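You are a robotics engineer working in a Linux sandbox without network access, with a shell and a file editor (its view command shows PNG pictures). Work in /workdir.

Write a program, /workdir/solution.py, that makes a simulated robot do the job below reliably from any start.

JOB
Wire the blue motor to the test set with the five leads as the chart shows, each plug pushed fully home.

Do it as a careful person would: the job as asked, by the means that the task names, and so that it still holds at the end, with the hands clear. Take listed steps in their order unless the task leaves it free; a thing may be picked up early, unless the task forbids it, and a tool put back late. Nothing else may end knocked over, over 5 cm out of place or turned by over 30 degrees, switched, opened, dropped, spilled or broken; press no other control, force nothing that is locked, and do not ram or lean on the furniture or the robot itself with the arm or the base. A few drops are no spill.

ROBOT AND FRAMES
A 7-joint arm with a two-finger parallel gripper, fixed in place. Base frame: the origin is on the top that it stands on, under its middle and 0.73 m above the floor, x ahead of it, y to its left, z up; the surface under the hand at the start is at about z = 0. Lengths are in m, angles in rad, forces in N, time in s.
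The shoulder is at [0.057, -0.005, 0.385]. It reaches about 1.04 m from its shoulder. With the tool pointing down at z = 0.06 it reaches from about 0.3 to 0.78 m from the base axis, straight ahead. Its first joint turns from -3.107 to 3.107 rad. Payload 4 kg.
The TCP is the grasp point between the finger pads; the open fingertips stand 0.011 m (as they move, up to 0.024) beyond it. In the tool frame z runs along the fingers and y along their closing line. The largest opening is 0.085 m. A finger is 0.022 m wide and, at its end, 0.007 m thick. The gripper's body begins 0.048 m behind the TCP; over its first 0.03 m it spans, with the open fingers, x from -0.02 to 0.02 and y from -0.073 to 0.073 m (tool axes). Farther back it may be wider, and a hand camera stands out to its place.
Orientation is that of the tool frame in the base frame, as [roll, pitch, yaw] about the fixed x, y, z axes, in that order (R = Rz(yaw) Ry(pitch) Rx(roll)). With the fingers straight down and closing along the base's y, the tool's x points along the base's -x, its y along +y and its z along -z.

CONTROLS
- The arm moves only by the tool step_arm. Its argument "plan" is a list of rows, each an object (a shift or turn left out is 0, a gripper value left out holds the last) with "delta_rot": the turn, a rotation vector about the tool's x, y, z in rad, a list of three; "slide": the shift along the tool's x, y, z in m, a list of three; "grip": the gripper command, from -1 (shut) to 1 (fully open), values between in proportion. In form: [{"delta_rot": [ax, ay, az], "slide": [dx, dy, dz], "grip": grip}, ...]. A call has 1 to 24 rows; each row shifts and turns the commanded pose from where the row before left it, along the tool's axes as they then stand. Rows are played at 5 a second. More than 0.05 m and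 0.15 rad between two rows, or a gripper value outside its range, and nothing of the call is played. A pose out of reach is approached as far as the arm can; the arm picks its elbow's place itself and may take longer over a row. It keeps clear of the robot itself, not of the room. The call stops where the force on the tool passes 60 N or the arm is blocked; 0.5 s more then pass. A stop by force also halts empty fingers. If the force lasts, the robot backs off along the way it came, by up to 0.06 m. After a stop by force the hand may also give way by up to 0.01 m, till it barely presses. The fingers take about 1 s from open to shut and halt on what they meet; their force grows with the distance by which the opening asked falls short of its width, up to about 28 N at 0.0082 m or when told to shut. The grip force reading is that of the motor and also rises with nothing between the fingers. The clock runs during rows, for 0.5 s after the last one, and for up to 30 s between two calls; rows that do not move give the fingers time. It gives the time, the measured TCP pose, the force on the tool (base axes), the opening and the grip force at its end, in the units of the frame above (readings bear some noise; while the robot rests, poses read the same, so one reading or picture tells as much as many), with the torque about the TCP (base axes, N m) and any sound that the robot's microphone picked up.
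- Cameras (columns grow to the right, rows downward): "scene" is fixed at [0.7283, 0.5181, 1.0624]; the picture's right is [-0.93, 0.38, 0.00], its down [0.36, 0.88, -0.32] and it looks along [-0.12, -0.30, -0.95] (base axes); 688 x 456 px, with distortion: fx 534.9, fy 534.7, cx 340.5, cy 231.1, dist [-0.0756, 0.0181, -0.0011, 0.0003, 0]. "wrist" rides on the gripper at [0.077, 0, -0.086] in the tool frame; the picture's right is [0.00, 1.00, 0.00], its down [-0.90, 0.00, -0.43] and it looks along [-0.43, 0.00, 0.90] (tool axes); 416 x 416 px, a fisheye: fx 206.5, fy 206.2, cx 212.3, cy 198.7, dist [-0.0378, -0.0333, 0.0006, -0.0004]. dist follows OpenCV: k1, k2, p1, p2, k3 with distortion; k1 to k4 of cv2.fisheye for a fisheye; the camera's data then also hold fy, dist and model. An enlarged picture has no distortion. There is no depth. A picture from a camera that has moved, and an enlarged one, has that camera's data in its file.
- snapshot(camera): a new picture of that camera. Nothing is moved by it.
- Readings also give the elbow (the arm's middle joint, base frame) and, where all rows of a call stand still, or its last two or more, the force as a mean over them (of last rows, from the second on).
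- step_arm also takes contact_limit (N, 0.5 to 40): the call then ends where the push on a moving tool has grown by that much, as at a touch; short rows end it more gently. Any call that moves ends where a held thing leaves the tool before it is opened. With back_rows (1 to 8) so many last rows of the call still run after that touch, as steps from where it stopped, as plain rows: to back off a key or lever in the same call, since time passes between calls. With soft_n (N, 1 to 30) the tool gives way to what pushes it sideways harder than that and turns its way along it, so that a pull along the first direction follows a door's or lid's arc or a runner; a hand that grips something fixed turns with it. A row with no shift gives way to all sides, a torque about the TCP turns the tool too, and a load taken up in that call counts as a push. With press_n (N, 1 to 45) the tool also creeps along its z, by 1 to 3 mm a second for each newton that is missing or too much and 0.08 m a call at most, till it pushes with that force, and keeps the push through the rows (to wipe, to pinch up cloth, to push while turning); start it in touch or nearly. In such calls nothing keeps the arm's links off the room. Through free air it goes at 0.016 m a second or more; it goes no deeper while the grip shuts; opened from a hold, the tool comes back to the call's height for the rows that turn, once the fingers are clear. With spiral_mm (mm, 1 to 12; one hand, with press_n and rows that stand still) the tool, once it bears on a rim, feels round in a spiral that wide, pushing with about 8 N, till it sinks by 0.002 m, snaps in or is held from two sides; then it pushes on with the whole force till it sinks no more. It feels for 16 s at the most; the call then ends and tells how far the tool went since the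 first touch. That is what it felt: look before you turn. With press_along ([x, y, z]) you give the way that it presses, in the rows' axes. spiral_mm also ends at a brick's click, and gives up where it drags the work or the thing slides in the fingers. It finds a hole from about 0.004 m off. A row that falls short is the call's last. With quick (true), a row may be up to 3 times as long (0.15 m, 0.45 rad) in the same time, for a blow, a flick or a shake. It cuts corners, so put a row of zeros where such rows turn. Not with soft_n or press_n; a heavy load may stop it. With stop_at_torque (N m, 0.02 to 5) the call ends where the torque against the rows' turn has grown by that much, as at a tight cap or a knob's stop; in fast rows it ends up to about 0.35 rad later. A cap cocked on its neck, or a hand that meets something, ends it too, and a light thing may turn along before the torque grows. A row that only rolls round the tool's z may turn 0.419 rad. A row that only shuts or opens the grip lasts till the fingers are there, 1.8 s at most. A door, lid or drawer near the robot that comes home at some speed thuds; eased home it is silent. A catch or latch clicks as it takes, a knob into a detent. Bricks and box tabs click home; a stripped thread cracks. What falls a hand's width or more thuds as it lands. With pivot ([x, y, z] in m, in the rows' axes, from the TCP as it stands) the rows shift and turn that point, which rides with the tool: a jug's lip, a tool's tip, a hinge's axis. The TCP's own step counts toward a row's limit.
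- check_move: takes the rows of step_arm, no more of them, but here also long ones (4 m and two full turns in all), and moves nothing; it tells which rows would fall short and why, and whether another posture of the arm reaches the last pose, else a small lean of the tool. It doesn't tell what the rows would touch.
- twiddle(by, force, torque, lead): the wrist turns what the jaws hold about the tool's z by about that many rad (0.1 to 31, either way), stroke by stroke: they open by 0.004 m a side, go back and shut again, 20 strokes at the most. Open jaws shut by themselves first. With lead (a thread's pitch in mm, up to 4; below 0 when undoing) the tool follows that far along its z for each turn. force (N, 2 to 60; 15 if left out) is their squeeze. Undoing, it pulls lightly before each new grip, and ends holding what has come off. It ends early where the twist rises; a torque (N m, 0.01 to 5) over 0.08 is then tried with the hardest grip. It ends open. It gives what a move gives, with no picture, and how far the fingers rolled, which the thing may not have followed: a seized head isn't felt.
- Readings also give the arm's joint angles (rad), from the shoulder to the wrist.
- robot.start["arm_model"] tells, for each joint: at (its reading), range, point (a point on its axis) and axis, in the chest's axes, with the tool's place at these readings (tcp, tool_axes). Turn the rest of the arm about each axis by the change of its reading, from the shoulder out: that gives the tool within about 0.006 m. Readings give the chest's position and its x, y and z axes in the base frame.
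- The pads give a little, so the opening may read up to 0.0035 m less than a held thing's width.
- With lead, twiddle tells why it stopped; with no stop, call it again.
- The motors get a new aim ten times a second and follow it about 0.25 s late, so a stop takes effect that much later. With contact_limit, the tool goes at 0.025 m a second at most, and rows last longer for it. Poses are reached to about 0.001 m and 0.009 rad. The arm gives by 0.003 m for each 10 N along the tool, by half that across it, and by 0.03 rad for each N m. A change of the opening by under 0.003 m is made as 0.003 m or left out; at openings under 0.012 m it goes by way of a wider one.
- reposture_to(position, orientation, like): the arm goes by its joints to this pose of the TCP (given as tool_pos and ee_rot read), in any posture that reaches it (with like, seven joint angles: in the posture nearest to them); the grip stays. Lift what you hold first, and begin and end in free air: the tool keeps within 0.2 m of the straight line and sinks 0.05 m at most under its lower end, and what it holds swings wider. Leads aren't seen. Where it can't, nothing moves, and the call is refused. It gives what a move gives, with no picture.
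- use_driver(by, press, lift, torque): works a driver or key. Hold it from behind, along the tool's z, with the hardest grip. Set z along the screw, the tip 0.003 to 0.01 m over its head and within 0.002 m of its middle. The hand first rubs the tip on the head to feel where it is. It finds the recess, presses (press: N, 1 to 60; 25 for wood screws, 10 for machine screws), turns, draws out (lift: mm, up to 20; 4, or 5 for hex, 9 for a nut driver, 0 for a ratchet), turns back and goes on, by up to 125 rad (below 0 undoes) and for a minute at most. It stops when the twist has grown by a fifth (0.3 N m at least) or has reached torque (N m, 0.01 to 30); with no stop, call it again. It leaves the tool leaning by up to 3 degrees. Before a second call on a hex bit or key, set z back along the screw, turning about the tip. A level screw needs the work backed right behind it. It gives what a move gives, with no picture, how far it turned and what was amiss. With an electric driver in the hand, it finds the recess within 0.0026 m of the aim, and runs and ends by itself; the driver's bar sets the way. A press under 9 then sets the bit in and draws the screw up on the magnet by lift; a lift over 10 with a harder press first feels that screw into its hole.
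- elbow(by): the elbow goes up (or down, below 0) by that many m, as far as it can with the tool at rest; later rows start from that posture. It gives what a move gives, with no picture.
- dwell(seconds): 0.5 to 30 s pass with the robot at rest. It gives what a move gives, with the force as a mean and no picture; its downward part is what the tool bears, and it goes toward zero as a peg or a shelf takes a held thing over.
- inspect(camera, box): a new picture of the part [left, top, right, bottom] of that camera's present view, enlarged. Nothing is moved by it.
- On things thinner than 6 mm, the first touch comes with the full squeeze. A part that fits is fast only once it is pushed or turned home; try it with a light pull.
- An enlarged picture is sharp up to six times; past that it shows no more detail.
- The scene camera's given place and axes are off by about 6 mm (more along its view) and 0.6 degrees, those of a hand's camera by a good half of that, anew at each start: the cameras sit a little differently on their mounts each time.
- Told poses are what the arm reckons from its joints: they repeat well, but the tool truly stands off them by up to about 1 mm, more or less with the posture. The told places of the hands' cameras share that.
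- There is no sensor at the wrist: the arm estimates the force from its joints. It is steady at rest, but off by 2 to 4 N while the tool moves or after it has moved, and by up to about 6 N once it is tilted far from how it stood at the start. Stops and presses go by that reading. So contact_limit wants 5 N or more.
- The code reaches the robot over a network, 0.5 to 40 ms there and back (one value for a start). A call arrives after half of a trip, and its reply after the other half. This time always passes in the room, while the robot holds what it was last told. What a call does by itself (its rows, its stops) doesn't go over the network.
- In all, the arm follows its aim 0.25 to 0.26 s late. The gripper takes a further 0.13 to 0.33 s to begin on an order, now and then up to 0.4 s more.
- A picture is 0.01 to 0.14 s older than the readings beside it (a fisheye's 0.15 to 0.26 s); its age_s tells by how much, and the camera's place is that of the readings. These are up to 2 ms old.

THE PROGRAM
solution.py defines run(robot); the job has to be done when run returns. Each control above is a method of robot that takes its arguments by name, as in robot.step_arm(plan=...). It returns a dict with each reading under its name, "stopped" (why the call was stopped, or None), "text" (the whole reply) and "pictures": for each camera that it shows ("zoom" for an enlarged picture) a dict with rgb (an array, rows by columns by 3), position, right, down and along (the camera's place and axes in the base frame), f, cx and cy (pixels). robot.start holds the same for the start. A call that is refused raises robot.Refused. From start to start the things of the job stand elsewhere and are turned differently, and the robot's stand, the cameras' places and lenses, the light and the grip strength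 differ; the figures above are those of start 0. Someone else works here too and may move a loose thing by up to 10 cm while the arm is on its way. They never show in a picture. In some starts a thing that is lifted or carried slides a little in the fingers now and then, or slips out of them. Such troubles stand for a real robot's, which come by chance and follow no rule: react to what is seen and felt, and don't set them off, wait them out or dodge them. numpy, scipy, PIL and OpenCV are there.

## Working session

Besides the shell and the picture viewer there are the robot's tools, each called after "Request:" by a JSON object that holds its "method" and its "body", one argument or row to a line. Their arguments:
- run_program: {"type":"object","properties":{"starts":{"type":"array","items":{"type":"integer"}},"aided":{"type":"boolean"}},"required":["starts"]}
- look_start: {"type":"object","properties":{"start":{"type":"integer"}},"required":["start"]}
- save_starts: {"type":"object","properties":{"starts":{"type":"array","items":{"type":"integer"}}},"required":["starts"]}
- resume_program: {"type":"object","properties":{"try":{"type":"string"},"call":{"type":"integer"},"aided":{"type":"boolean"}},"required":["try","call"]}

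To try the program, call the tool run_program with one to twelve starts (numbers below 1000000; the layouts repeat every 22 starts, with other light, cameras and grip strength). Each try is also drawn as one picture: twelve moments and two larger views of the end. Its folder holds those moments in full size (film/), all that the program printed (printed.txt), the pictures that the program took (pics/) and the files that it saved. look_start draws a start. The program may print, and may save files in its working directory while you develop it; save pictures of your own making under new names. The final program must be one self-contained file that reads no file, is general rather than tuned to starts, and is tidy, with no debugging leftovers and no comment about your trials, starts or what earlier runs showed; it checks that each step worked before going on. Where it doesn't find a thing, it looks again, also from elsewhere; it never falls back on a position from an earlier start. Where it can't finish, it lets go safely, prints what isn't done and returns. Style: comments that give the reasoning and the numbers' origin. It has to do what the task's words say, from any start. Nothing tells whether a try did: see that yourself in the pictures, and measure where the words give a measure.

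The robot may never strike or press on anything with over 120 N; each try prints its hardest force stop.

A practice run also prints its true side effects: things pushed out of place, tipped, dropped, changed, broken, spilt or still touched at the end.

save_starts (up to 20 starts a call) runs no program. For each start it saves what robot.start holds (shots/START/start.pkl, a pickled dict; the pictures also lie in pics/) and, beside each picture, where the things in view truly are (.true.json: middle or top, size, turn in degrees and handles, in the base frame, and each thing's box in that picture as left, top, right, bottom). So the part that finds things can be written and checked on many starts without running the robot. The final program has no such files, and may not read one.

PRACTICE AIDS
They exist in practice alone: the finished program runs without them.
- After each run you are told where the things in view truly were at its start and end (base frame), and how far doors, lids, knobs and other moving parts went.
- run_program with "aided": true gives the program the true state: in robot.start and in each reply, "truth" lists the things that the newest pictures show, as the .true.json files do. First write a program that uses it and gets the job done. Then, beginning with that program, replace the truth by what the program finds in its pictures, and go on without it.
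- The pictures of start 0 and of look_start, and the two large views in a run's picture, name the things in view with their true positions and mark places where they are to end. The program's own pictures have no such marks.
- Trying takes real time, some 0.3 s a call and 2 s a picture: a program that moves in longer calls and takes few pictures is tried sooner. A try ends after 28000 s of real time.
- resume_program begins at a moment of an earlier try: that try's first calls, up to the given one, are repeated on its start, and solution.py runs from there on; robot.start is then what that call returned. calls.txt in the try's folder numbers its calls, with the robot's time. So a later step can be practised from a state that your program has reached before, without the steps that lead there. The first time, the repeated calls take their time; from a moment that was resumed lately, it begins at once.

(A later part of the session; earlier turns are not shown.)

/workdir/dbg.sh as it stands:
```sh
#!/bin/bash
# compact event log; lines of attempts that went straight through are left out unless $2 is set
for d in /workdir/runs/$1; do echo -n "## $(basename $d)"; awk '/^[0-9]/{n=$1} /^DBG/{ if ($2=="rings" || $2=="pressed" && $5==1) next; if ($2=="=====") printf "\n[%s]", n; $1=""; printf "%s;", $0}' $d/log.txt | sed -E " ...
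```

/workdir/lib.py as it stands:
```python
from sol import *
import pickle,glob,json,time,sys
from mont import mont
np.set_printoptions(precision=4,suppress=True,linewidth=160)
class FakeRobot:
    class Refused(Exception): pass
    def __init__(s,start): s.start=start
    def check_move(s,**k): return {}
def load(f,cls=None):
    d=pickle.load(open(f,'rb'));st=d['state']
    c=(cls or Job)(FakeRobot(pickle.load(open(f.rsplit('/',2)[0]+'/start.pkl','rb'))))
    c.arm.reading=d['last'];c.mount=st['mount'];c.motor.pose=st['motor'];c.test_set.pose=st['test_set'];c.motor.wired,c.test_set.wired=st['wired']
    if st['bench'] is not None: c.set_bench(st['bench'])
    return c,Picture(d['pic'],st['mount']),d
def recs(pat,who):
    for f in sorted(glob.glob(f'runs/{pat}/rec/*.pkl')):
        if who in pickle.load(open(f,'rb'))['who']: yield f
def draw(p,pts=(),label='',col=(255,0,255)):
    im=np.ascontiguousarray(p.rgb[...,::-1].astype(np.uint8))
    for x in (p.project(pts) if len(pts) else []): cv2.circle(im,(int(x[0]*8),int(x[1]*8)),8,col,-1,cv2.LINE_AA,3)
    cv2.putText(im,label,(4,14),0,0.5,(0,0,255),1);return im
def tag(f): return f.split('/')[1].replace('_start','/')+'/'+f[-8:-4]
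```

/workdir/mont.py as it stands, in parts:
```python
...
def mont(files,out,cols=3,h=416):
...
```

```bash
cd /workdir && for n in 57 79 101 145; do ./dbg.sh "061_start$n" | grep -vE "^\[[0-9]+\] set" | cut -c1-260; done; sed -n 1,250p src/e_job.py
```

```text
## 061_start57
[443] black motor; rough[-.42,-.16];
[480] black motor; rear 25.0; over -.5 5.2; hop 5.9; push T -12.3;
[672] green motor; rough[-.5,-.2]; !! the green plug is not where it was;
[693] green motor; rough[-.5,-.2]; !! the green plug is not where it was;
[709] green motor; rough[-.5,-.2]; !! the green plug is not where it was;
[725] green motor; rough[-.5,-.2]; !! the green plug is not where it was;
[741] green motor; rough[-.5,-.2]; !! the green plug is not where it was;
[757] green motor; rough[-.5,-.2]; !! the green plug is not where it was;
[773] green motor; rough[-.5,-.2]; !! the green plug is not where it was; afresh; drawn T [.8,.3,.5] .0127;
[857] green motor; rough[-.46,-.04];
[892] green motor; rough[-.53,-.07];
[927] green motor; rough[-.56,-.07];
[957] green motor; rough[-.57,-.07];
[990] green motor; rough[-.58,-.08];
[1024] green motor; rough[-.58,-.08]; slip -6.0; slip -5.6; slip -4.0; slip -1.4; over .1 .4; !! the plug has slid in the fingers;
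[1142] blue set;
[1142] END 6 t 1709.7 real 1843;
## 061_start79
[404] black motor; rough[-.41,-.16];
[457] black motor; rear 25.0; over .0 6.4; hop 6.0; push T -11.2;
[610] green set; rear 25.0; over -.5 6.4; hop 5.5; push T -11.4;
[659] green motor; rough[-.51,-.2]; !! the green plug is not where it was;
[680] green motor; rough[-.51,-.2]; !! the green plug is not where it was;
[696] green motor; rough[-.51,-.2]; !! the green plug is not where it was;
[712] green motor; rough[-.51,-.2]; !! the green plug is not where it was;
[728] green motor; rough[-.51,-.2]; !! the green plug is not where it was;
[744] green motor; rough[-.51,-.2]; !! the green plug is not where it was;
[760] green motor; rough[-.51,-.2]; !! the green plug is not where it was; afresh; drawn T [1.0,-.1,-2.8] .0128;
[847] green motor; rough[-.47,-.04];
[881] green motor; rough[-.52,-.06];
[910] green motor; rough[-.56,-.06];
[941] green motor; rough[-.58,-.08];
[974] green motor; rough[-.59,-.07];
[1080] blue set; rough[.11,-.16]; slip 3.0; over -.0 6.9; hop 1.1; hop -.3; hop 5.7; push T -11.7;
[1148] blue motor;
[1148] END 7 t 1682.0 real 1763;
## 061_start101
[375] black motor; rough[-.35,-.14];
[607] green motor; rough[-.48,-.2]; !! the green plug is not where it was;
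[628] green motor; rough[-.48,-.2]; !! the green plug is not where it was;
[644] green motor; rough[-.48,-.2]; !! the green plug is not where it was;
[660] green motor; rough[-.48,-.2]; !! the green plug is not where it was;
[676] green motor; rough[-.48,-.2]; !! the green plug is not where it was;
[692] green motor; rough[-.48,-.2]; !! the green plug is not where it was;
[708] green motor; rough[-.48,-.2]; !! the green plug is not where it was; afresh; drawn T [-.8,-.8,.4] .0127;
[790] green motor; rough[-.45,-.04];
[823] green motor; rough[-.51,-.06];
[856] green motor; rough[-.54,-.07];
[890] green motor; rough[-.56,-.07];
[925] green motor; rough[-.57,-.07];
[1027] blue set; rough[.13,-.16]; slip -1.4; over -.1 5.4; hop 1.2; hop -.1; hop 5.6; push T -15.0;
[1133] red set;
[1133] END 8 t 1644.5 real 1733;
## 061_start145
[408] black motor; rough[-.39,-.15];
[438] black motor; rear 25.0; over 3.3 5.8; hop 5.5; push T -11.5;
[584] green set; rear 25.0; over 3.2 5.8; hop 5.7; push T -11.2;
[632] green motor; rough[-.5,-.2]; !! the green plug is not where it was;
[653] green motor; rough[-.5,-.2]; !! the green plug is not where it was;
[669] green motor; rough[-.5,-.2]; !! the green plug is not where it was;
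[685] green motor; rough[-.5,-.2]; !! the green plug is not where it was;
[701] green motor; rough[-.5,-.2]; !! the green plug is not where it was;
[717] green motor; rough[-.5,-.2]; !! the green plug is not where it was;
[733] green motor; rough[-.5,-.2]; !! the green plug is not where it was; afresh; drawn T [-3.8,-3.4,.0] .0129;
[774] green set; over 2.4 6.1; hop 1.4; hop -.1; hop 5.1; push T -12.1;
[827] green motor; rough[-.47,-.03];
[862] green motor; rough[-.53,-.06];
[1125] red motor;
[1125] END 9 t 1716.7 real 1829;


# ---------------------------------------------------------------- the job

HOVER = 0.045           # height above a grip for the last look
LOOK_GAP = 0.04         # the fingers leave the plug and its surroundings in view
ROOM = 0.004            # between hand and device, twice the error of their poses
HIGH = PIN + 0.095      # height above a seat at which the pin passes over the arches of seated cables
OVER = PIN + 0.06       # height above a seat from which the rings are measured
BACK_OFF = frame((0, 0, -0.04))     # along the fingers, this takes the pads off a seated plug


class Grip:
    """A way to take a lying plug, or a piece of its cable.

    The pads meet it `back` behind its front face, tilted by `tilt` toward the camera's
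    side (the pin's, unless `flip`) and rolled by `roll` about the plug.  They open to
    `gap`, and their lowest corner comes down to `floor` above the bench.
    """

    def __init__(self, back, gap, tilt=np.pi / 2 - SLANT, roll=0.0, flip=False, floor=0.0):
        self.back, self.gap, self.tilt, self.roll, self.flip, self.floor = back, gap, tilt, roll, flip, floor

    def pose(self, plug):
        sink = (plug[2, 3] - self.floor - (self.gap / 2 + PAD_THICK) * abs(np.sin(self.roll))) / np.cos(self.roll)
        # The plug's axis cuts a chord off the pad's lowest corner; its middle is the grip point.
        slope = np.tan(max(self.tilt, 1e-3))
        ahead = (min(sink / slope, 2 * PAD_HALF) - sink * slope) / 2
        point = np.array([-PAD_HALF, 0, TIP_Z]) + turn([0, -self.tilt, 0]) @ (ahead, 0, -sink)
        rotation = turn(plug[:3, 2] * self.roll) @ hand_rotation(bearing(plug[:3, 2]) + np.pi * self.flip, self.tilt)
        return frame(apply(plug, (0, 0, -self.back)) - rotation @ point, rotation)

    def along(self):
        """The stretch of the plug beside which the pads are lower than a cable's top."""
        reach = 0.0055 if self.tilt > 0.5 else PAD_HALF
        return -self.back + np.linspace(-reach, reach, 12)

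    def lands_free(self, plug):
        """Whether the pads come down on bare bench, and shut without catching a cable."""
        across = np.arange(plug.pose[2, 3] + 0.0025, self.gap / 2 + PAD_THICK + 0.0005, 0.001)
        return plug.view.clutter(plug.pose, np.r_[across, -across], self.along(), but=plug.colour) < 0.85

    def is_crossed(self, plug):
        """Whether another cable lies across the plug just there."""
        return plug.view.clutter(plug.pose, (-0.003, 0.0, 0.003), self.along(), but=plug.colour) > 0.85


# Grips from which a plug can go straight into its socket.  Nearer than 0.018 m to the
# front the pads would meet the panel, farther than 0.024 m they would leave the body.
FINE_GRIPS = [Grip(back, gap) for gap in (0.022, 0.018) for back in (0.021, 0.024, 0.018)]
# Grips that only serve to move a plug to a bare spot, the best first.  A tilt adds reach,
# a roll leans the hand off a device, and a floor keeps the pads above cables.
TILTS = ((0, False), (20, False), (0, True), (20, True), (35, False), (10, False), (48, False), (35, True))
BODY_GRIPS = [Grip(back, 0.018, rad(tilt), rad(roll), flip, floor)
              for rolls, floor in (((0,), 0.0), ((12, -12), 0.0), ((0,), 0.0045))
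              for tilt, flip in TILTS for back in (0.015, 0.023, 0.008) for roll in rolls if tilt <= 35 or not floor]
# A hand that stands askew to the plug gets past a corner.  The plug is then 0.028 m across,
# and the pads either turn it straight or hold it by its ends.
ASKEW = rad(30)
ASKEW_GRIPS = [Grip(0.012, 0.034, rad(tilt), rad(roll)) for tilt, roll in ((0, 0), (20, 0), (12, 0), (30, 0), (0, 12), (0, -12))]
CABLE_GRIPS = [Grip(0.0, 0.013, rad(tilt), flip=flip) for tilt, flip in TILTS[:5]]


class Wiring(Cell):
    def __init__(self, robot):
        super().__init__(robot)
        self.trail = []         # while a lead is held: the poses that lead back to where it lay
        self.misses = []        # tool poses of grips that didn't work

    def has_missed(self, pose):
        return any(distance < 0.007 and angle < 0.2 for distance, angle in (apart(pose, miss) for miss in self.misses))

    def tether_allows(self, colour, points, length):
        """Whether the points are in reach of that much cable from the lead's seated plug, if it has one."""
        tops = [apply(device.socket(name), UP * (BODY + TAPER)) for device in self.devices
                for name, wired in device.wired.items() if wired == colour]
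        # The bends at both ends and round the devices take up 0.08 m.
        return np.all([np.linalg.norm(points - top, axis=-1) < length - 0.08 for top in tops], axis=0)

    def is_overhung(self, points):
        """Whether wired leads hang over the points.  They would close over a hand there, and hook it as it rose."""
        u, v, _ = self.on_bench(points).T
        motor, test_set = (self.on_bench(device.pose[:3, 3]) for device in self.devices)
        return (bool(set(self.motor.wired.values()) & set(self.test_set.wired.values()))
                & (u > motor[0] - 0.03) & (u < test_set[0] + 0.03) & (v < max(motor[1], test_set[1]) + 0.15))

    def is_fenced_in(self, plug):
        """Whether a wired lead is seen to pass before the plug, or within 0.025 m of it."""
        strip = self.bench @ frame(self.on_bench(plug.middle))
        points = apply(strip, list(itertools.product(np.arange(-0.025, 0.026, 0.002), np.arange(-0.025, 0.1, 0.002), [0])))
        return any(self.overview.picture.sample(points[None], self.overview.solid[colour])[0][self.overview.sees(points)].max(initial=0) > 0.5
                   for colour in set(self.motor.wired.values()) & set(self.test_set.wired.values()))

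    def neighbours_clear(self, grip, plug):
        """The least distance from the hand, in the grip's pose, to other loose plugs."""
        boxes = [box for other in self.loose if np.linalg.norm(other.middle - plug[:3, 3]) < 0.15
                 for box in other.boxes()]
        return hand_clearance(boxes, [grip.pose(plug)], grip.gap).min() if boxes else 1.0

    def descent(self, grip, plug):
        """The way down to a grip and the hand's least distance to the devices on it."""
        pose = grip.pose(plug)
        way = [aloft(pose), shifted(pose, UP * HOVER), pose]
        boxes = self.obstacles()
        return way, min(hand_clearance(boxes, in_steps(way[0], way[1:2]), LOOK_GAP).min(),
                        hand_clearance(boxes, in_steps(way[1], way[2:], step=0.015), grip.gap).min())

    def is_feasible(self, grip, piece, least=ROOM):
        way, room = self.descent(grip, piece.pose)
        return room > least and self.arm.best_merit(way, self.obstacles() + [BENCH]) > 0

    def seats(self, device, socket, held):
        """The plug's poses at home, with the tool's, in which the hand clears seated plugs.

        The hand always leans back: at the front or sides its camera would hook a cable.
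        """
        for lean in rad([-90, -75, -105, -60, -120, -45]):
            home = device.socket(socket) @ frame(rotation=hand_rotation(lean, 0))
            seat = home @ inverse(held)
            way = in_steps(shifted(seat, UP * OVER), [seat, seat @ BACK_OFF], step=0.01)
            if hand_clearance(self.obstacles() + [BENCH], way, 0.02).min() > 0.001:
                yield lean, seat

    def sweep(self, device, seat):
        """Poses with the pin just clear of the panel, from behind the socket to before it.

        Seated cables arch over their neighbours, and would get pinched under a plug that
        came straight down.  Coming from behind, the plug pushes them away to the front.
        """
        poses = [shifted(seat, UP * (PIN + 0.0015) + device.pose[:3, 1] * v) for v in (-0.025, -0.018, -0.01, 0, 0.009)]
        free = np.minimum(*(hand_clearance(self.obstacles(), [shifted(pose, UP * z) for pose in poses], 0.013)
                            for z in (0.0, OVER - PIN)))
        return [pose for pose, room in zip(poses, free) if room > 0.003] or poses[3:4]

    def run_in(self, device, seat):
        """The way to above a seat; the plug comes in from the front, trailing its cable."""
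        front, behind = shifted(seat, UP * HIGH + device.pose[:3, 1] * 0.09), self.sweep(device, seat)[0]
        return [front, raised_to(behind, front[2, 3]), raised_to(behind, seat[2, 3] + OVER)]

    def carries(self, lift, device, seat, held):
        """Ways that begin with the poses of the lift and end above a seat."""
        front, *rest = self.run_in(device, seat)
        for swing, rise in ((0.5, 0.6), (0.2, 0.85), (0.0, 0.85), (0.2, 1.2)):
            middle = frame(blend(lift[-1], front, 0.6)[:3, 3], blend(lift[-1], front, swing)[:3, :3])
            middle[2, 3] = lift[-1][2, 3] + rise * (front[2, 3] - lift[-1][2, 3])
            way = [*lift, middle, front, *rest]
            poses = in_steps(way[0], way[1:], step=0.02)
            tips = np.array([apply(pose @ held, (0, 0, PIN)) for pose in poses])
            if min(hand_clearance(self.obstacles(), poses, 0.013).min(), clearance(self.obstacles(), tips).min()) > 0.003:
                yield way

    def routes(self, grip, plug, device, socket, rearing=0.0):
        """Whole ways from a grip to the socket, each with the hand's lean there and the carry.

        The plug may first rear up by an angle.  A cable that lies across its own then slides
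        off, instead of being scooped up by the arch that forms behind an upright plug.
        """
        start = grip.pose(plug)
        held = inverse(start) @ plug
        lift = [plug @ frame((up, 0, -back), turn([0, part * rearing, 0])) @ inverse(held)
                for up, back, part in (((0.015, 0, 0), (0.08, 0.01, 0.6), (0.16, 0.06, 1)) if rearing else [(0.03, 0, 0)])]
        for lean, seat in self.seats(device, socket, held):
            for carry in itertools.islice(self.carries(lift, device, seat, held), 2):
                yield [start] + carry + [self.sweep(device, seat)[0], seat, seat @ BACK_OFF], lean, carry

    def rearings(self, plug):
        """The angles by which a plug may rear up, the best first; not where a cable would slide off the bench."""
        behind = np.arange(-0.15, -BODY, 0.002)
        is_overlaid = self.overview.clutter(plug.pose, np.linspace(-0.012, 0.012, 13), behind, but=plug.colour) > 0.5
        is_inland = self.on_bench(apply(plug.pose, behind[:, None] * UP))[:, 1].max() < -0.07
        return rad([25, 15, 0] if is_overlaid and is_inland else [0])

    def approach(self, lead_in, routes):
        """Go to the start of `lead_in` in a posture that does for it and one of the routes; returns that, or None."""
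        for least in (0.55, 0.3, 0.0):
            for route in routes:
                if self.arm.travel(lead_in + route[0], self.obstacles() + [BENCH], least):
                    return route
        return None

    def take(self, plug, device, socket):
        """Take a plug where it lies, if it can go straight to its socket from there.

        Returns its pose in the hand, the hand's lean at the socket and the carry, or None.
        """
        def suits(grip):
            # A neighbour that is brushed by a millimetre just rolls aside.
            return (grip.lands_free(plug) and not grip.is_crossed(plug) and not self.has_missed(grip.pose(plug.pose))
                    and self.neighbours_clear(grip, plug.pose) > -0.001 and self.descent(grip, plug.pose)[1] > 0.005)

        grip = next(filter(suits, FINE_GRIPS), None)
        for rearing in self.rearings(plug) if grip else ():
            route = self.approach(self.descent(grip, plug.pose)[0], list(self.routes(grip, plug.pose, device, socket, rearing)))
            if route:
                self.debug(*(("rear", np.degrees(rearing).round()) if rearing else ("rings",)))
                return self.pick_up(self.look_again(plug, grip), grip), *route[1:]
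        self.debug("noroute" if grip else "nogrip", [(int(g.lands_free(plug)), int(g.is_crossed(plug)), round(1000 * self.neighbours_clear(g, plug.pose)), round(1000 * self.descent(g, plug.pose)[1])) for g in FINE_GRIPS[3:4]])
        return None

    def look_again(self, plug, grip):
        """From above the plug: go down till the camera is close, and return the plug's exact pose."""
        self.arm.open_to(LOOK_GAP)
        self.arm.move([shifted(grip.pose(plug.pose), UP * HOVER)])
        self.arm.rest()
        view = self.close_view(plug)
        pose = fit_outline(view.picture, plug.pose)
        if not view.shows_body(plug.colour, pose):
            raise Trouble(f"the {plug.colour} plug is not where it was")
        return pose

    def shut_on(self, piece, grip):
        """From just above a plug or a piece of cable: go down and shut.  Returns its pose in the hand."""
        arm, pose = self.arm, grip.pose(piece)
        # A touch on the bench fixes the plug's depth in the pads better than the told pose does.
        arm.attempt([shifted(pose, -UP * (0.0 if grip.floor else 0.004))], step=0.004, contact_limit=7)
        if arm.pose[2, 3] - pose[2, 3] > 0.0028:
            raise Trouble("the fingers landed on something")
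        arm.open_to(0)
        self.trail = [arm.pose]
        if not -0.002 < arm.gap - 2 * piece[2, 3] < (0.017 if grip in ASKEW_GRIPS else 0.002):
            raise Trouble("the fingers didn't get the lead alone")
        return inverse(pose) @ piece

    def pick_up(self, piece, grip):
        arm, pose = self.arm, grip.pose(piece)
        self.misses.append(pose)
        arm.open_to(grip.gap)
        arm.move([shifted(pose, UP * 0.03)])
        arm.settle_at(shifted(pose, UP * 0.016))
        held = self.shut_on(piece, grip)
        self.misses.pop()
        return held

    def carry(self, way):
        self.trail += way
        self.arm.move(way, step=0.025, angle=0.1)

    def lower(self, pose):
        self.arm.attempt([shifted(pose, UP * 0.001)], step=0.005, contact_limit=7)

    def let_go(self):
        self.arm.open_to(min(self.arm.gap + 0.009, FULL_GAP))
        self.trail = []
        self.arm.attempt([shifted(self.arm.pose, UP * 0.03)], step=0.015)

    def bare_spots(self, plug, device, socket):
        """Poses near the plug from which it could go straight to its socket, the best first."""
        way_out = bearing(self.bench[:3, 0]) + (np.pi if device is self.motor else 0)
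        shifts = np.arange(-0.2, 0.201, 0.01)
        trials = np.array(list(itertools.product(shifts, shifts, rad([0, 15, -15, 30, -30]))))
```

```bash
cd /workdir && sed -n 246,425p src/e_job.py; python - <<'E'
from lib import *
ims=[]
for run,lo,hi in (('061_start13',664,686),('061_start13',849,985),('061_start35',497,640)):
    for f in sorted(glob.glob(f'runs/{run}/rec/*.pkl')):
        n=int(f[-8:-4])
        if lo<=n<=hi:
            c,p,d=load(f)
            if 'overlook' in d['who'] or hi<700 and lo>600: ims.append(draw(p,label=run[-2:]+' '+f[-8:-4]+' '+d['who'][-28:]))
print(len(ims));mont(ims[:15],'v/m.png',5,380)
E
```

```text
    def bare_spots(self, plug, device, socket):
        """Poses near the plug from which it could go straight to its socket, the best first."""
        way_out = bearing(self.bench[:3, 0]) + (np.pi if device is self.motor else 0)
        shifts = np.arange(-0.2, 0.201, 0.01)
        trials = np.array(list(itertools.product(shifts, shifts, rad([0, 15, -15, 30, -30]))))
        fronts = apply(flat_frame(*plug.pose[:3, 3], way_out), trials * (1, 1, 0))
        pins = np.c_[np.cos(way_out + trials[:, 2]), np.sin(way_out + trials[:, 2]), np.zeros(len(trials))]
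        # The pads need 0.02 m to each side of the body, the pin and the tail half as much.
        along, need = np.array([(0.012, 0.01), (-0.008, 0.017), (-0.02, 0.021), (-0.032, 0.019), (-0.05, 0.008)]).T
        points = fronts[:, None] + along[:, None] * pins[:, None]
        spare = (self.overview.bare_radius(points, plug.colour) - need).min(1)
        inland = -self.on_bench(points)[..., 1].max(1)
        # Sideways is best: forward drags the cable, and back lays it in loops.  But a plug that is
        # turned springs back unless the bend behind it is drawn out.  Every grip reaches from 0.33 to 0.76 m.
        ahead = trials[:, 0] - 0.08 * np.clip(abs(wrap(plug.yaw - way_out)) - rad(25), 0, 1)
        radius = np.linalg.norm(fronts, axis=1)
        merit = (np.minimum(spare, 0.012) - 0.08 * np.hypot(1.2 * ahead, trials[:, 1]) - 0.008 * np.abs(trials[:, 2])
                 + 0.15 * np.minimum(inland, 0.09) - 0.05 * np.abs(radius - np.clip(radius, 0.33, 0.76)))
        # A lead that is loose at both ends may slide off the bench if its slack bulges over the edge.
        is_fast = any(plug.colour in each.wired.values() for each in self.devices)
        slack = 0.2 if is_fast else -self.on_bench(plug.middle)[1] - 0.02
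        allowed = ((spare > -0.003) & (inland > 0.045) & (trials[:, 0] > -slack) & ~self.is_overhung(fronts)
                   & self.tether_allows(plug.colour, points[:, -1], CABLE_LENGTH)
                   & (np.hypot(*trials[:, :2].T) + 0.05 * np.abs(trials[:, 2]) > 0.015))
        grip, judged = FINE_GRIPS[0], []
        for i in np.flatnonzero(allowed)[np.argsort(-merit[allowed])]:
            spot = lying_plug(*fronts[i, :2], way_out + trials[i, 2])
            if (all(np.linalg.norm(fronts[i] - other) > 0.035 for other in judged)
                    and hand_clearance(self.obstacles(), [grip.pose(spot)], grip.gap).min() > 0.015):
                judged.append(fronts[i])
                if any(self.arm.best_merit(way, self.obstacles() + [BENCH]) > 0.25
                       for way, _, _ in self.routes(grip, spot, device, socket)):
                    yield spot

    @staticmethod
    def body_holds(plug):
        """Ways to take a plug: each is a grip, what it takes, and how far that lies behind the plug's front."""
        turned = [Plug(plug.colour, after(plug.pose, np.eye(6)[3] * yaw), plug.likeness, plug.view) for yaw in (ASKEW, -ASKEW)]
        return [(grip, plug, 0.0) for grip in BODY_GRIPS] + [(grip, piece, 0.0) for grip in ASKEW_GRIPS for piece in turned]

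    def holds(self, plug):
        """Ways to take a lead in order to move its plug, the surest first."""
        @functools.lru_cache(maxsize=None)
        def risk(hold):
            grip, piece, back = hold
            tight = max(0.0, 1 - self.descent(grip, piece.pose)[1] / ROOM)
            return (max(0.0, 0.001 - self.neighbours_clear(grip, piece.pose)) / 0.001 + 3 * grip.is_crossed(piece)
                    + (1 + 2.5 * grip.tilt if grip.floor else 3 * (not grip.lands_free(piece)))
                    + 4 * self.has_missed(grip.pose(piece.pose)) + (5 * back + (back / 0.13) ** 2) * (1 + grip.tilt)
                    + 1.5 * (grip in ASKEW_GRIPS) + (1 + 2 * tight if tight else 0)
                    + 3 * grip.tilt * self.is_overhung(plug.middle))

        def feasible(hold):
            return self.is_feasible(*hold[:2], least=0.0005)

        holds = sorted(self.body_holds(plug), key=risk)
        yield from filter(feasible, [hold for hold in holds if risk(hold) < 2])
        holds = [hold for hold in holds if risk(hold) >= 2]
        holds += [(grip, piece, back) for back, piece in self.look_along(plug)[1::2] for grip in CABLE_GRIPS
                  if not self.is_overhung(piece.pose[:3, 3])]
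        yield from filter(feasible, sorted(holds, key=risk))

    def moves(self, plug, spots):
        """Pairs of a hold and a spot.  As a last resort the plug is only shifted, which takes less reach."""
        holds, again = itertools.tee(self.holds(plug))
        yield from ((hold, spot) for hold in holds for spot in spots)
        yield from ((hold, lying_plug(*spot[:2, 3], hold[1].yaw)) for hold in again for spot in spots)

    def way_aside(self, grip, piece, back, spot):
        """The way on which a hold brings its plug to the spot, or None."""
        start, end = grip.pose(piece.pose), grip.pose(spot @ frame((piece.pose[2, 3] - spot[2, 3], 0, -back)))
        if back:
            # Hanging by its cable the plug touches down pin first, and is laid as the hand goes back.
            over = shifted(end, UP * (back + PIN) + spot[:3, 2] * (back + PIN))
            way = [shifted(start, UP * 0.02), raised_to(blend(start, over, 0.5), over[2, 3] + 0.015),
                   shifted(over, UP * 0.01), shifted(end, UP * 0.015), end]
            ways = [way] if self.tether_allows(piece.colour, over[:3, 3], CABLE_LENGTH + 0.06 - back) else []
        else:
            # The last bit goes pin first, which lays the cable straight behind the plug.
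            before = shifted(end, UP * 0.025 - spot[:3, 2] * 0.02)
            ways = [[shifted(start, UP * 0.025), before, shifted(end, UP * 0.01), end],
                    [aloft(start), aloft(before), before, shifted(end, UP * 0.01), end]]
        least = min(ROOM, self.descent(grip, piece.pose)[1] - 0.001)
        return next((way for way in ways
                     if hand_clearance(self.obstacles(), in_steps(way[0], way, step=0.02), grip.gap).min() > least), None)

    @staticmethod
    def pivot(grip, spot):
        """Poses from a grip on the plug at the spot to the first fine grip, with the pads just off the bench."""
        stages = np.linspace(*[(each.back, each.gap, each.tilt, each.roll) for each in (grip, FINE_GRIPS[0])], 4)
        return [shifted(Grip(*stage).pose(spot), UP * 0.002) for stage in stages[1:]]

    def regrip(self, grip, spot):
        """Change to a fine grip.  The pads stay round the plug, or its cable would swing it back."""
        fine, before = FINE_GRIPS[0], None
        for _ in range(5):
            self.arm.open_to(0.017)
            self.arm.move(self.pivot(grip, spot))
            meant = self.shut_on(spot, fine)
            slip = (inverse(meant) @ self.held_pose(meant)[0])[2, 3]
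            self.debug("slip", round(slip * 1000, 1))
            if -0.0028 < slip < 0.0035:
                return meant
            # A bent cable walks the plug by about the same way each time that the pads open.
            found = spot @ frame(UP * slip)
            walk = 0.0 if before is None else (inverse(before) @ found)[2, 3]
            grip, spot, before = fine, found @ frame(UP * 0.8 * walk), found
        raise Trouble("the cable keeps drawing the plug out of the pads")

    def take_aside(self, plug, device, socket):
        """Move a plug to a bare spot.  Returns as take() does; None if the plug had to be let go there."""
        spots = list(itertools.islice(self.bare_spots(plug, device, socket), 4))
        for (grip, piece, back), spot in self.moves(plug, spots):
            down, way = self.descent(grip, piece.pose)[0], self.way_aside(grip, piece, back, spot)
            if not way:
                continue
            route = None if piece is not plug or grip.flip else self.approach(
                down + way + self.pivot(grip, spot), list(self.routes(FINE_GRIPS[0], spot, device, socket))[:3])
            if route or self.arm.travel(down + way, self.obstacles() + [BENCH]):
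                self.debug("rough", vars(grip), self.on_bench([plug.pose[:3, 3], piece.pose[:3, 3], spot[:3, 3]])[:, :2].round(2).tolist())
                self.pick_up(self.look_again(plug, grip) if piece is plug else piece.pose, grip)
                self.carry(way[:-1])
                self.lower(way[-1])
                if route:
                    self.trail = [way[-1]]
                    return self.regrip(grip, spot), *route[1:]
                self.let_go()
                return None
        raise OutOfReach(f"there is no way to get at the {plug.colour} plug")

    def rakes(self, plug):
        """Ways on which the shut fingers come down behind a plug and draw it into the open."""
        def openness(points):
            # Inside a radius of 0.33 m the arm has to fold too tightly for most grips.
            return clearance(boxes, points) + 0.5 * np.minimum(np.linalg.norm(points, axis=-1), 0.33)

        boxes = self.obstacles()
        towards = bearing(self.bench[:3, 1]) + rad(np.arange(0, 360, 20))
        outs = np.c_[np.cos(towards), np.sin(towards), np.zeros(len(towards))]
        corners = np.array([(x, y, TIP_Z) for x in (-PAD_HALF, PAD_HALF) for y in (-PAD_THICK, PAD_THICK)])
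        # The hand shows its narrow side to what is in the way.  It draws the plug's middle
        # away from that, or else its front a longer way along it.
        for back, stroke, sides in ((0.02, 0.035, (180, 0)), (0.006, 0.065, (90, -90, 60, -60))):
            point = apply(plug.pose, (0, 0, -back)) * (1, 1, 0)
            gain = openness(point + stroke * outs) - openness(point)
            # A lean takes the hand off the obstacle, and a slant adds reach.
            for slant, i, lean, side, behind in itertools.product(
                    rad([0, 12, -12, 25, -25, 40, -40]), [i for i in np.argsort(-gain)[:5] if gain[i] > 0.015],
                    rad([0, 15, 30, 40]), rad(sides), (0.01, 0.013, 0.017, 0.022, 0.027)):
                rotation = turn(outs[i] * slant) @ turn(np.cross(UP, outs[i]) * lean) @ hand_rotation(towards[i] + side, 0)
                tips = corners @ rotation.T
                lead = tips @ (0.1 * outs[i] - UP)
                corner = tips[lead > lead.max() - 0.001].mean(0)        # the lowest of the leading edge
                start = frame(point - behind * outs[i] - corner, rotation)
                way = [aloft(start), shifted(start, UP * 0.02), start, shifted(start, outs[i] * (behind + stroke))]
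                if (hand_clearance(boxes, [start], 0.0).min() > 0.003
                        and hand_clearance(plug.boxes(), in_steps(way[1], way[2:3], step=0.004), 0.0).min() > 0.0015
                        and hand_clearance(boxes, in_steps(way[0], way, step=0.015), 0.0).min() > 0.003):
                    yield way

    def rake(self, plug):
        """Draw out a plug that lies too near to something for any grip; False if it doesn't, or can't be."""
        if any(self.is_feasible(grip, piece) for grip, piece, _ in self.body_holds(plug) if not grip.floor):
            return False
        arm = self.arm
        for way in self.rakes(plug):
            if not self.has_missed(way[2]) and arm.travel(way, self.obstacles() + [BENCH]):
                self.misses.append(way[2])
                arm.open_to(0)
                arm.move(way[1:2])
                arm.settle_at(way[1])
                arm.attempt([shifted(way[2], -UP * 0.003)], step=0.004, contact_limit=7)
                height = arm.pose[2, 3] - way[2][2, 3]
                self.debug("rake", round(height, 4), self.on_bench(plug.middle)[:2].round(2).tolist())
                # It clears the bench by 0.001 m; if it has landed on the lead, it bears on that by as much.
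                lift = UP * (height + (0.001 if height < 0.003 else -0.001))
                arm.attempt([shifted(pose, lift) for pose in way[2:]], step=0.005, contact_limit=15)
                return True
        return False

12
```

View /workdir/v/m.png

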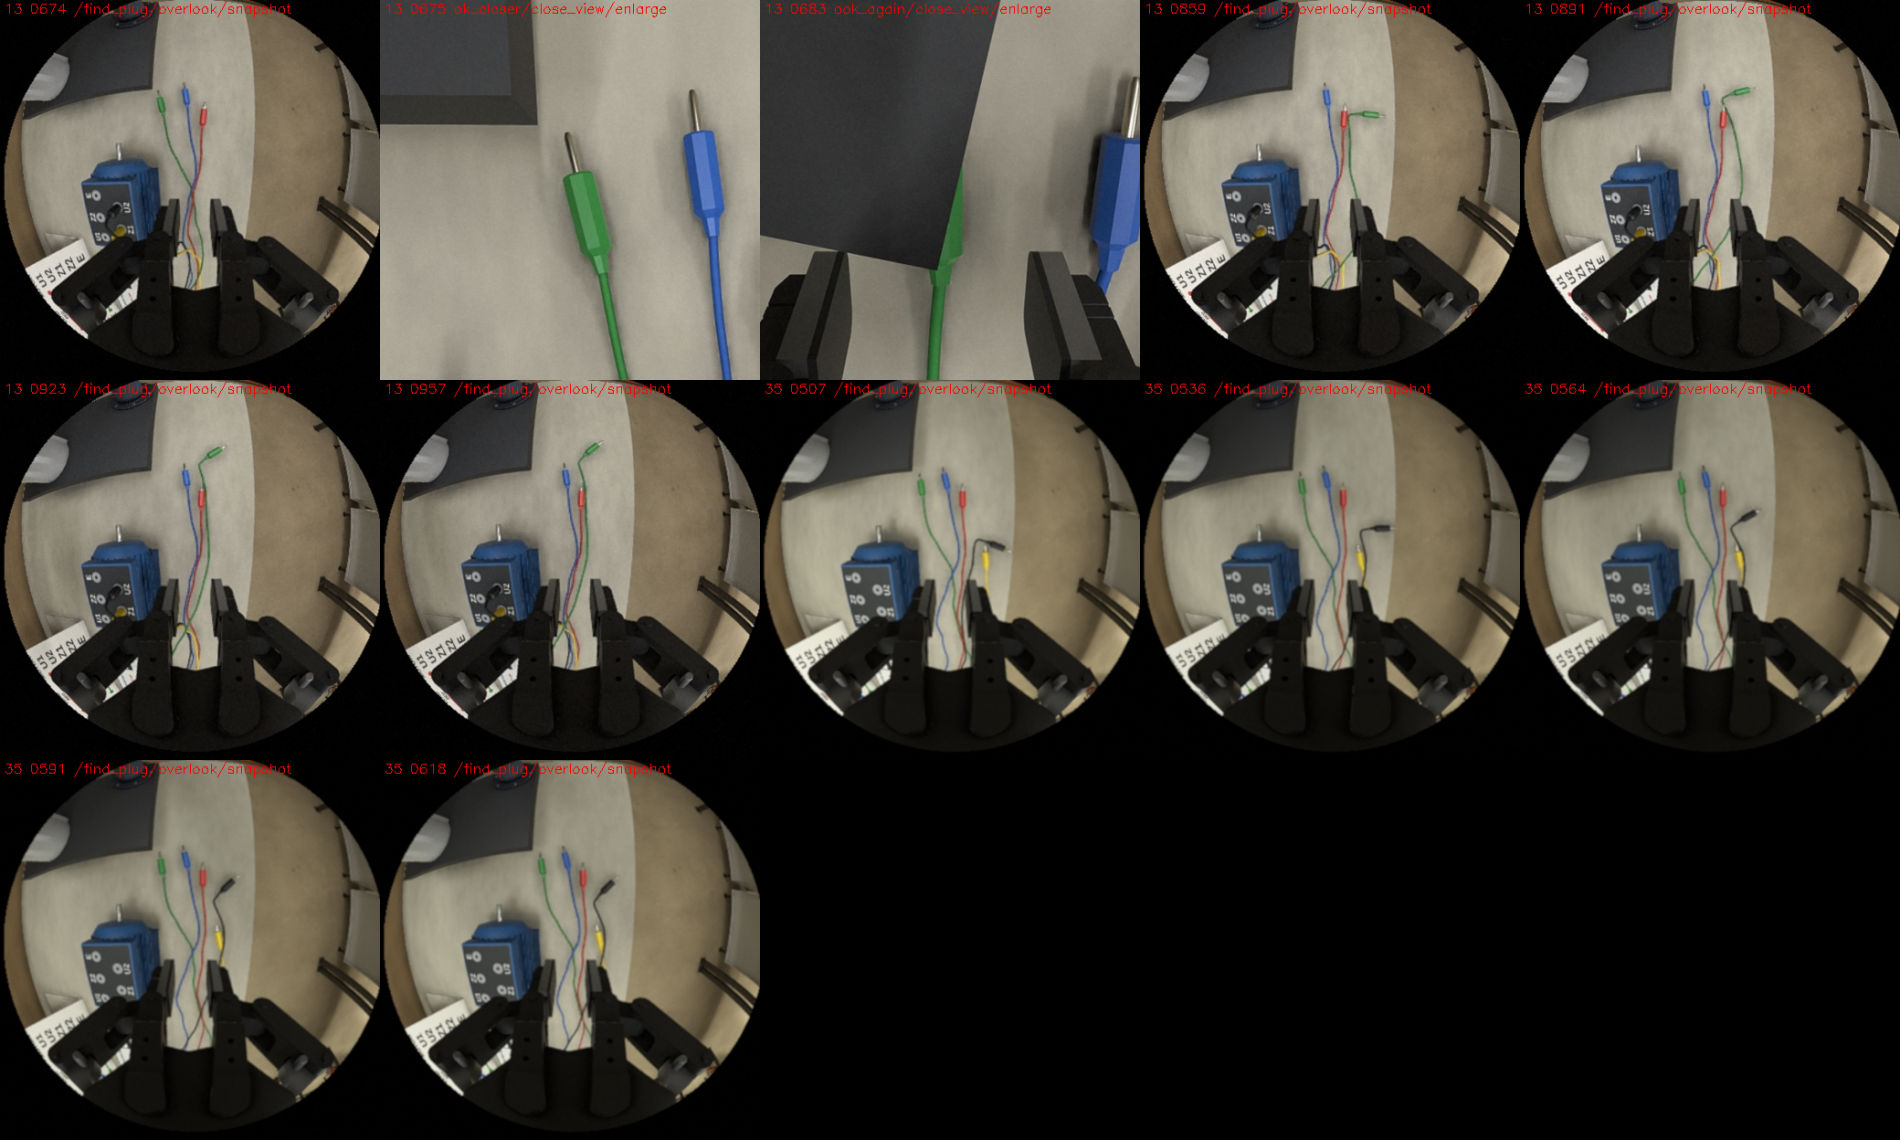

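```bash
cd /workdir && grep -E "DBG (rough|noroute|nogrip|TROUBLE|=====)" runs/061_start35/log.txt | sed -n '9,45p' | cut -c1-200; grep -E "DBG (rough)" runs/061_start13/log.txt | sed -n '1,2p;9,16p' | cut -c1-200; sed -n 425,577p src/e_job.py; sed -n 20,30p src/c_plugs.py
```

```text
DBG nogrip [(1, 0, 1000, -10)]
DBG rough [0.015, 0.018, 0.349, 0.209, 0.0, 0.0] [[0.22, -0.28], [0.22, -0.28], [0.26, -0.24]]
DBG ===== black motor
DBG nogrip [(0, 0, 71, -33)]
DBG TROUBLE there is no way to get at the black plug
DBG ===== black test set
DBG nogrip [(0, 0, 17, 101)]
DBG rough [0.015, 0.018, 0.175, 0.0, 0.0, 0.004] [[0.08, -0.06], [0.08, -0.06], [0.07, -0.1]]
DBG TROUBLE the fingers landed on something
DBG ===== black test set
DBG nogrip [(0, 0, 23, 48)]
DBG rough [0.015, 0.018, 0.0, 0.0, 0.0, 0.004] [[0.07, -0.11], [0.07, -0.11], [0.05, -0.14]]
DBG ===== black motor
DBG noroute [(1, 0, 0, 22)]
DBG rough [0.015, 0.018, 0.0, 0.0, 0.0, 0.0] [[-0.35, -0.02], [-0.35, -0.02], [-0.42, -0.08]]
DBG ===== black motor
DBG noroute [(1, 0, 14, 6)]
DBG rough [0.015, 0.018, 0.0, 0.0, 0.0, 0.0] [[-0.4, -0.02], [-0.4, -0.02], [-0.45, -0.08]]
DBG ===== black motor
DBG nogrip [(1, 0, 10, -6)]
DBG rough [0.015, 0.018, 0.0, 0.0, 0.0, 0.0] [[-0.43, -0.05], [-0.43, -0.05], [-0.47, -0.07]]
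DBG ===== black motor
DBG noroute [(1, 0, 10, 7)]
DBG rough [0.015, 0.018, 0.0, 0.0, 0.0, 0.0] [[-0.45, -0.05], [-0.45, -0.05], [-0.46, -0.07]]
DBG ===== black motor
DBG noroute [(1, 0, 10, 7)]
DBG rough [0.015, 0.018, 0.0, 0.0, 0.0, 0.0] [[-0.45, -0.05], [-0.45, -0.05], [-0.47, -0.07]]
DBG ===== black motor
DBG noroute [(1, 0, 10, 9)]
DBG rough [0.015, 0.018, 0.0, 0.0, 0.0, 0.0] [[-0.45, -0.05], [-0.45, -0.05], [-0.46, -0.07]]
DBG ===== black motor
DBG noroute [(1, 0, 10, 15)]
DBG rough [0.015, 0.018, 0.0, 0.0, 0.0, 0.0] [[-0.45, -0.06], [-0.45, -0.06], [-0.44, -0.08]]
DBG ===== black test set
DBG nogrip [(0, 0, 31, 66)]
DBG rough [0.023, 0.018, 0.0, 0.0, 0.0, 0.004] [[0.06, -0.06], [0.06, -0.06], [0.08, -0.11]]
DBG ===== black motor
DBG rough [0.015, 0.018, 0.349, 0.0, 0.0, 0.0] [[0.24, -0.22], [0.24, -0.22], [0.2, -0.16]]
DBG rough [0.008, 0.018, 0.0, 0.0, 0.0, 0.0] [[-0.41, -0.16], [-0.41, -0.16], [-0.38, -0.08]]
DBG rough [0.023, 0.018, 0.175, 0.0, 0.0, 0.0] [[-0.49, -0.2], [-0.49, -0.2], [-0.54, -0.11]]
DBG rough [0.015, 0.018, 0.0, 0.0, 0.0, 0.0] [[-0.45, -0.04], [-0.45, -0.04], [-0.53, -0.09]]
DBG rough [0.015, 0.018, 0.0, 0.0, 0.0, 0.0] [[-0.51, -0.06], [-0.51, -0.06], [-0.58, -0.09]]
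DBG rough [0.015, 0.018, 0.0, 0.0, 0.0, 0.0] [[-0.56, -0.08], [-0.56, -0.08], [-0.59, -0.1]]
DBG rough [0.015, 0.018, 0.0, 0.0, 0.0, 0.0] [[-0.57, -0.08], [-0.57, -0.08], [-0.59, -0.09]]
DBG rough [0.015, 0.018, 0.0, 0.0, 0.0, 0.0] [[-0.56, -0.07], [-0.56, -0.07], [-0.58, -0.09]]
DBG rough [0.015, 0.018, 0.0, 0.0, 0.0, 0.0] [[-0.56, -0.07], [-0.56, -0.07], [-0.58, -0.09]]
DBG rough [0.015, 0.018, 0.0, 0.0, 0.0, 0.0] [[-0.56, -0.07], [-0.56, -0.07], [-0.58, -0.09]]

    def held_pose(self, meant):
        """The plug's pose in the hand as the camera sees it now, and how well that fits."""
        plug = self.arm.pose @ meant
        picture = self.enlarge(apply(plug, plug_patch((-0.012, 0.012), (-BODY - 0.014, PIN + 0.008))))
        plug, fit = fit_held(picture, plug)
        return inverse(self.arm.pose) @ plug, fit

    def remeasure(self, device, socket):
        """Correct the device's pose by its free rings, seen in the posture in which the plug goes in."""
        free = sorted(device.free_sockets(),
                      key=lambda name: np.linalg.norm(np.subtract(device.sockets[name], device.sockets[socket])))[:3]
        picture, rings = self.read_rings(device, 0.005, free)
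        if not rings and len(free) < 3:     # cables may hide the last ones; the pin will tell
            self.debug("norings")
            return
        slack = np.array([0.003, 0.003, 0.0005, 0.001, 0.001, 0.005])
        pose, misfit = fit_panel(picture, device, rings, slack) if rings else (None, np.inf)
        if misfit > 0.0004:
            device.may_have_moved = True
            raise Trouble(f"the sockets of the {device.name} are not where they were")
        self.debug("rings", list(rings), device.socket(socket), pose @ frame((*device.sockets[socket], 0)))
        device.pose = pose

    def enter(self, device, seat):
        """Put the pin into the hole, and tell whether it went in; `seat` is the tool's pose with the plug home."""
        arm, sweep = self.arm, self.sweep(device, seat)
        if not arm.attempt([shifted(sweep[0], UP * 0.004)], step=0.005, contact_limit=15):
            return False
        arm.attempt([sweep[0], sweep[-1]], step=0.005, contact_limit=8)
        # The hole takes a pin from 0.0015 m off, and the camera is least sure along its view, which
        # runs along v.  The pin hops from place to place, since dragging it would swing the plug.
        for u, v in ((0, 0), (0, 0.002), (0, -0.002), (0.0018, 0), (-0.0018, 0), (0, 0.004), (0, -0.004)):
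            over = shifted(seat, device.pose[:3, :3] @ (u, v, PIN + 0.002))
            arm.settle_at(over)
            # The pin slides in for 0.009 m against 6 N at most, so more force means it is on the rim.
            arm.attempt([shifted(over, -UP * 0.01)], step=0.002, contact_limit=10)
            depth = PIN + seat[2, 3] - arm.pose[2, 3]
            self.debug("hop", round(depth * 1000, 1))
            if depth > 0.003:
                return True
            arm.attempt([raised_to(arm.pose, over[2, 3])], step=0.004)
        return False

    def push_home(self):
        """Push the entered plug till its catch snaps, and tell whether it did."""
        arm, start = self.arm, self.arm.pose
        # The catch takes about 18 N, and the outstretched arm gives by up to 0.015 m under 30 N.
        arm.attempt([shifted(start, -UP * 0.032)], step=0.002, contact_limit=28)
        self.debug("push", "snap" in arm.sounds, round((arm.pose[2, 3] - start[2, 3]) * 1000, 1))
        # In giving, the arm also presses sideways, which can wedge the pin.  Small circles free it.
        for radius, force in ((0.001, 25), (0.0018, 28), (0.0012, 33)):
            if "snap" in arm.sounds or arm.pose[2, 3] < start[2, 3] - 0.014:
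                break
            circle = [shifted(arm.pose, radius * np.array([np.cos(part), np.sin(part), 0])) for part in rad(np.arange(0, 360, 45))]
            arm.play(arm.rows([arm.pose] + circle + [arm.pose]), press_n=force, press_along=(start[:3, :3].T @ -UP).tolist())
            self.debug("circle", "snap" in arm.sounds, round((arm.pose[2, 3] - start[2, 3]) * 1000, 1), arm.force.tolist())
        if "snap" not in arm.sounds:
            return False
        # At a stop the hand gives way, and can draw the plug back by 0.002 m.  So the last push
        # has no stop, and is eased off before the fingers open.
        for force in (20, 4):
            arm.play([{}] * 3, press_n=force, press_along=(start[:3, :3].T @ -UP).tolist())
            self.debug("pressed", round((arm.pose[2, 3] - start[2, 3]) * 1000, 1), round(arm.force[2]), arm.sounds.count("snap"))
        return True

    def draw_out(self, seat):
        """Draw the pin straight out; never so hard that the device, of 50 N, comes along."""
        arm = self.arm
        arm.attempt([shifted(arm.pose, UP * 0.002)], step=0.002)
        drawn = arm.attempt([raised_to(arm.pose, seat[2, 3] + PIN + 0.012)], step=0.003, contact_limit=30)
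        self.debug("drawn", drawn, arm.force.tolist(), arm.gap)
        return drawn and arm.gap > 0.011

    def leave_in(self, colour, device, socket):
        self.arm.open_to(0.022)
        self.trail, device.wired[socket] = [], colour
        self.arm.attempt([self.arm.pose @ BACK_OFF], step=0.02)

    def wire(self, colour, device, socket, meant, lean, carry):
        """Take the plug in the hand to its socket and push it home; `meant` is its pose in the hand."""
        arm = self.arm
        self.carry(carry)
        for _ in range(3):
            arm.rest()
            self.remeasure(device, socket)
            held, fit = self.held_pose(meant)
            self.debug("over", round(np.degrees(rotvec((inverse(meant) @ held)[:3, :3])[1]), 1), round(fit, 1), meant, held)
            # The hand makes up for the plug's swing, so that the pin goes in upright.
            seat = device.socket(socket) @ frame(rotation=hand_rotation(lean, 0)) @ inverse(held)
            # A plug with all its rims in sight fits by 4 or more.
            if fit < 2.5 or apart(meant, held)[1] > rad(15) or hand_clearance(self.obstacles(), [seat], 0.013).min() < -0.001:
                raise Trouble("the plug has slid in the fingers")
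            arm.sounds = ""
            has_snapped = self.enter(device, seat) and self.push_home()
            if has_snapped or not self.draw_out(seat):
                self.leave_in(colour, device, socket)
                if not has_snapped:     # either its catch holds it after all, or it has slipped out of the fingers
                    self.check_sockets(device)
                return
            arm.move([raised_to(arm.pose, carry[-1][2, 3]), carry[-1]], step=0.02)
        device.may_have_moved = True
        raise Trouble("the plug doesn't go home")

    def hauls(self, device, socket):
        """Ways to unplug a lead, lift it and lay it along the front of the bench, toward the other device.

        Each is the way to the grip, the way up, the way down, and what wire() needs to put the plug back.
        """
        outward = 1 if device is self.test_set else -1
        along, u = bearing(self.bench[:3, 0]), self.on_bench(device.pose[:3, 3])[0]
        for height, span, beyond, twist in itertools.product((0.58, 0.52), (0.61, 0.53), (0.1, 0.03, -0.04), rad([90, 60, 30])):
            # The loose plug touches down 0.09 m from the edge, clear of the wired leads.
            foot = apply(self.bench, (u + outward * beyond, -0.09, 0))
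            spot = lying_plug(*(foot - outward * span * self.bench[:3, 0])[:2], along + np.pi * (outward > 0))
            end = FINE_GRIPS[0].pose(spot)
            held = inverse(end) @ spot
            top = frame(foot + UP * height, hand_rotation(along - np.pi / 2 - outward * twist, 0)) @ inverse(held)
            down = [shifted(end, UP * 0.08 - spot[:3, 2] * 0.1), shifted(end, UP * 0.015 - spot[:3, 2] * 0.01), end]
            if hand_clearance(self.obstacles(), in_steps(top, down), 0.022).min() > 0.01:
                for lean, seat in self.seats(device, socket, held):
                    run_in = self.run_in(device, seat)
                    yield ([aloft(seat @ BACK_OFF), seat @ BACK_OFF, seat], [shifted(seat, UP * HIGH), run_in[0], top],
                           down, (held, lean, run_in))

    def lay_afresh(self, colour, device, socket):
        """Bring a lead's loose plug into the open by lifting the lead from its seated end till it dangles."""
        arm = self.arm
        self.rise()
        del device.wired[socket]
        hauls = [(sum(haul[:3], []), haul) for haul in self.hauls(device, socket)]
        haul = self.approach([], hauls)
        device.wired[socket] = colour
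        if not haul:
            raise Trouble(f"the {colour} lead can't be laid afresh")
        (_, before, seat), up, down, way_back = haul[1]
        arm.open_to(0.022)
        arm.move([before])
        arm.attempt([seat], step=0.005, contact_limit=12)
        arm.open_to(0)
        if abs(arm.gap - 2 * PLUG_RADIUS) > 0.002 or not self.draw_out(seat):
            self.leave_in(colour, device, socket)
            raise Trouble(f"the {colour} plug doesn't come out")
        del device.wired[socket]
        self.trail = down[::-1]
        # A free lead weighs under 1 N; the limit is set by the force reading's drift.
        if not arm.attempt(up, step=0.005, angle=0.02, contact_limit=14) and arm.gap > 0.011:
            self.wire(colour, device, socket, *way_back)
            raise Trouble(f"the {colour} lead is caught")
        arm.move(down[:-1], step=0.02, angle=0.08)
        self.lower(down[-1])
        self.let_go()

def hidden(eye, points, boxes):
    """Which of the points lie behind one of the boxes."""
    covered = np.zeros(np.shape(points)[:-1], bool)
    for box in boxes:
        start = apply(inverse(box.pose), eye)
        sight = apply(inverse(box.pose), points) - start + 1e-9
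        a, b = (-box.half - start) / sight, (box.half - start) / sight
        covered |= np.maximum(np.minimum(a, b).max(-1), 0) < np.minimum(np.maximum(a, b).min(-1), 1)
    return covered
```

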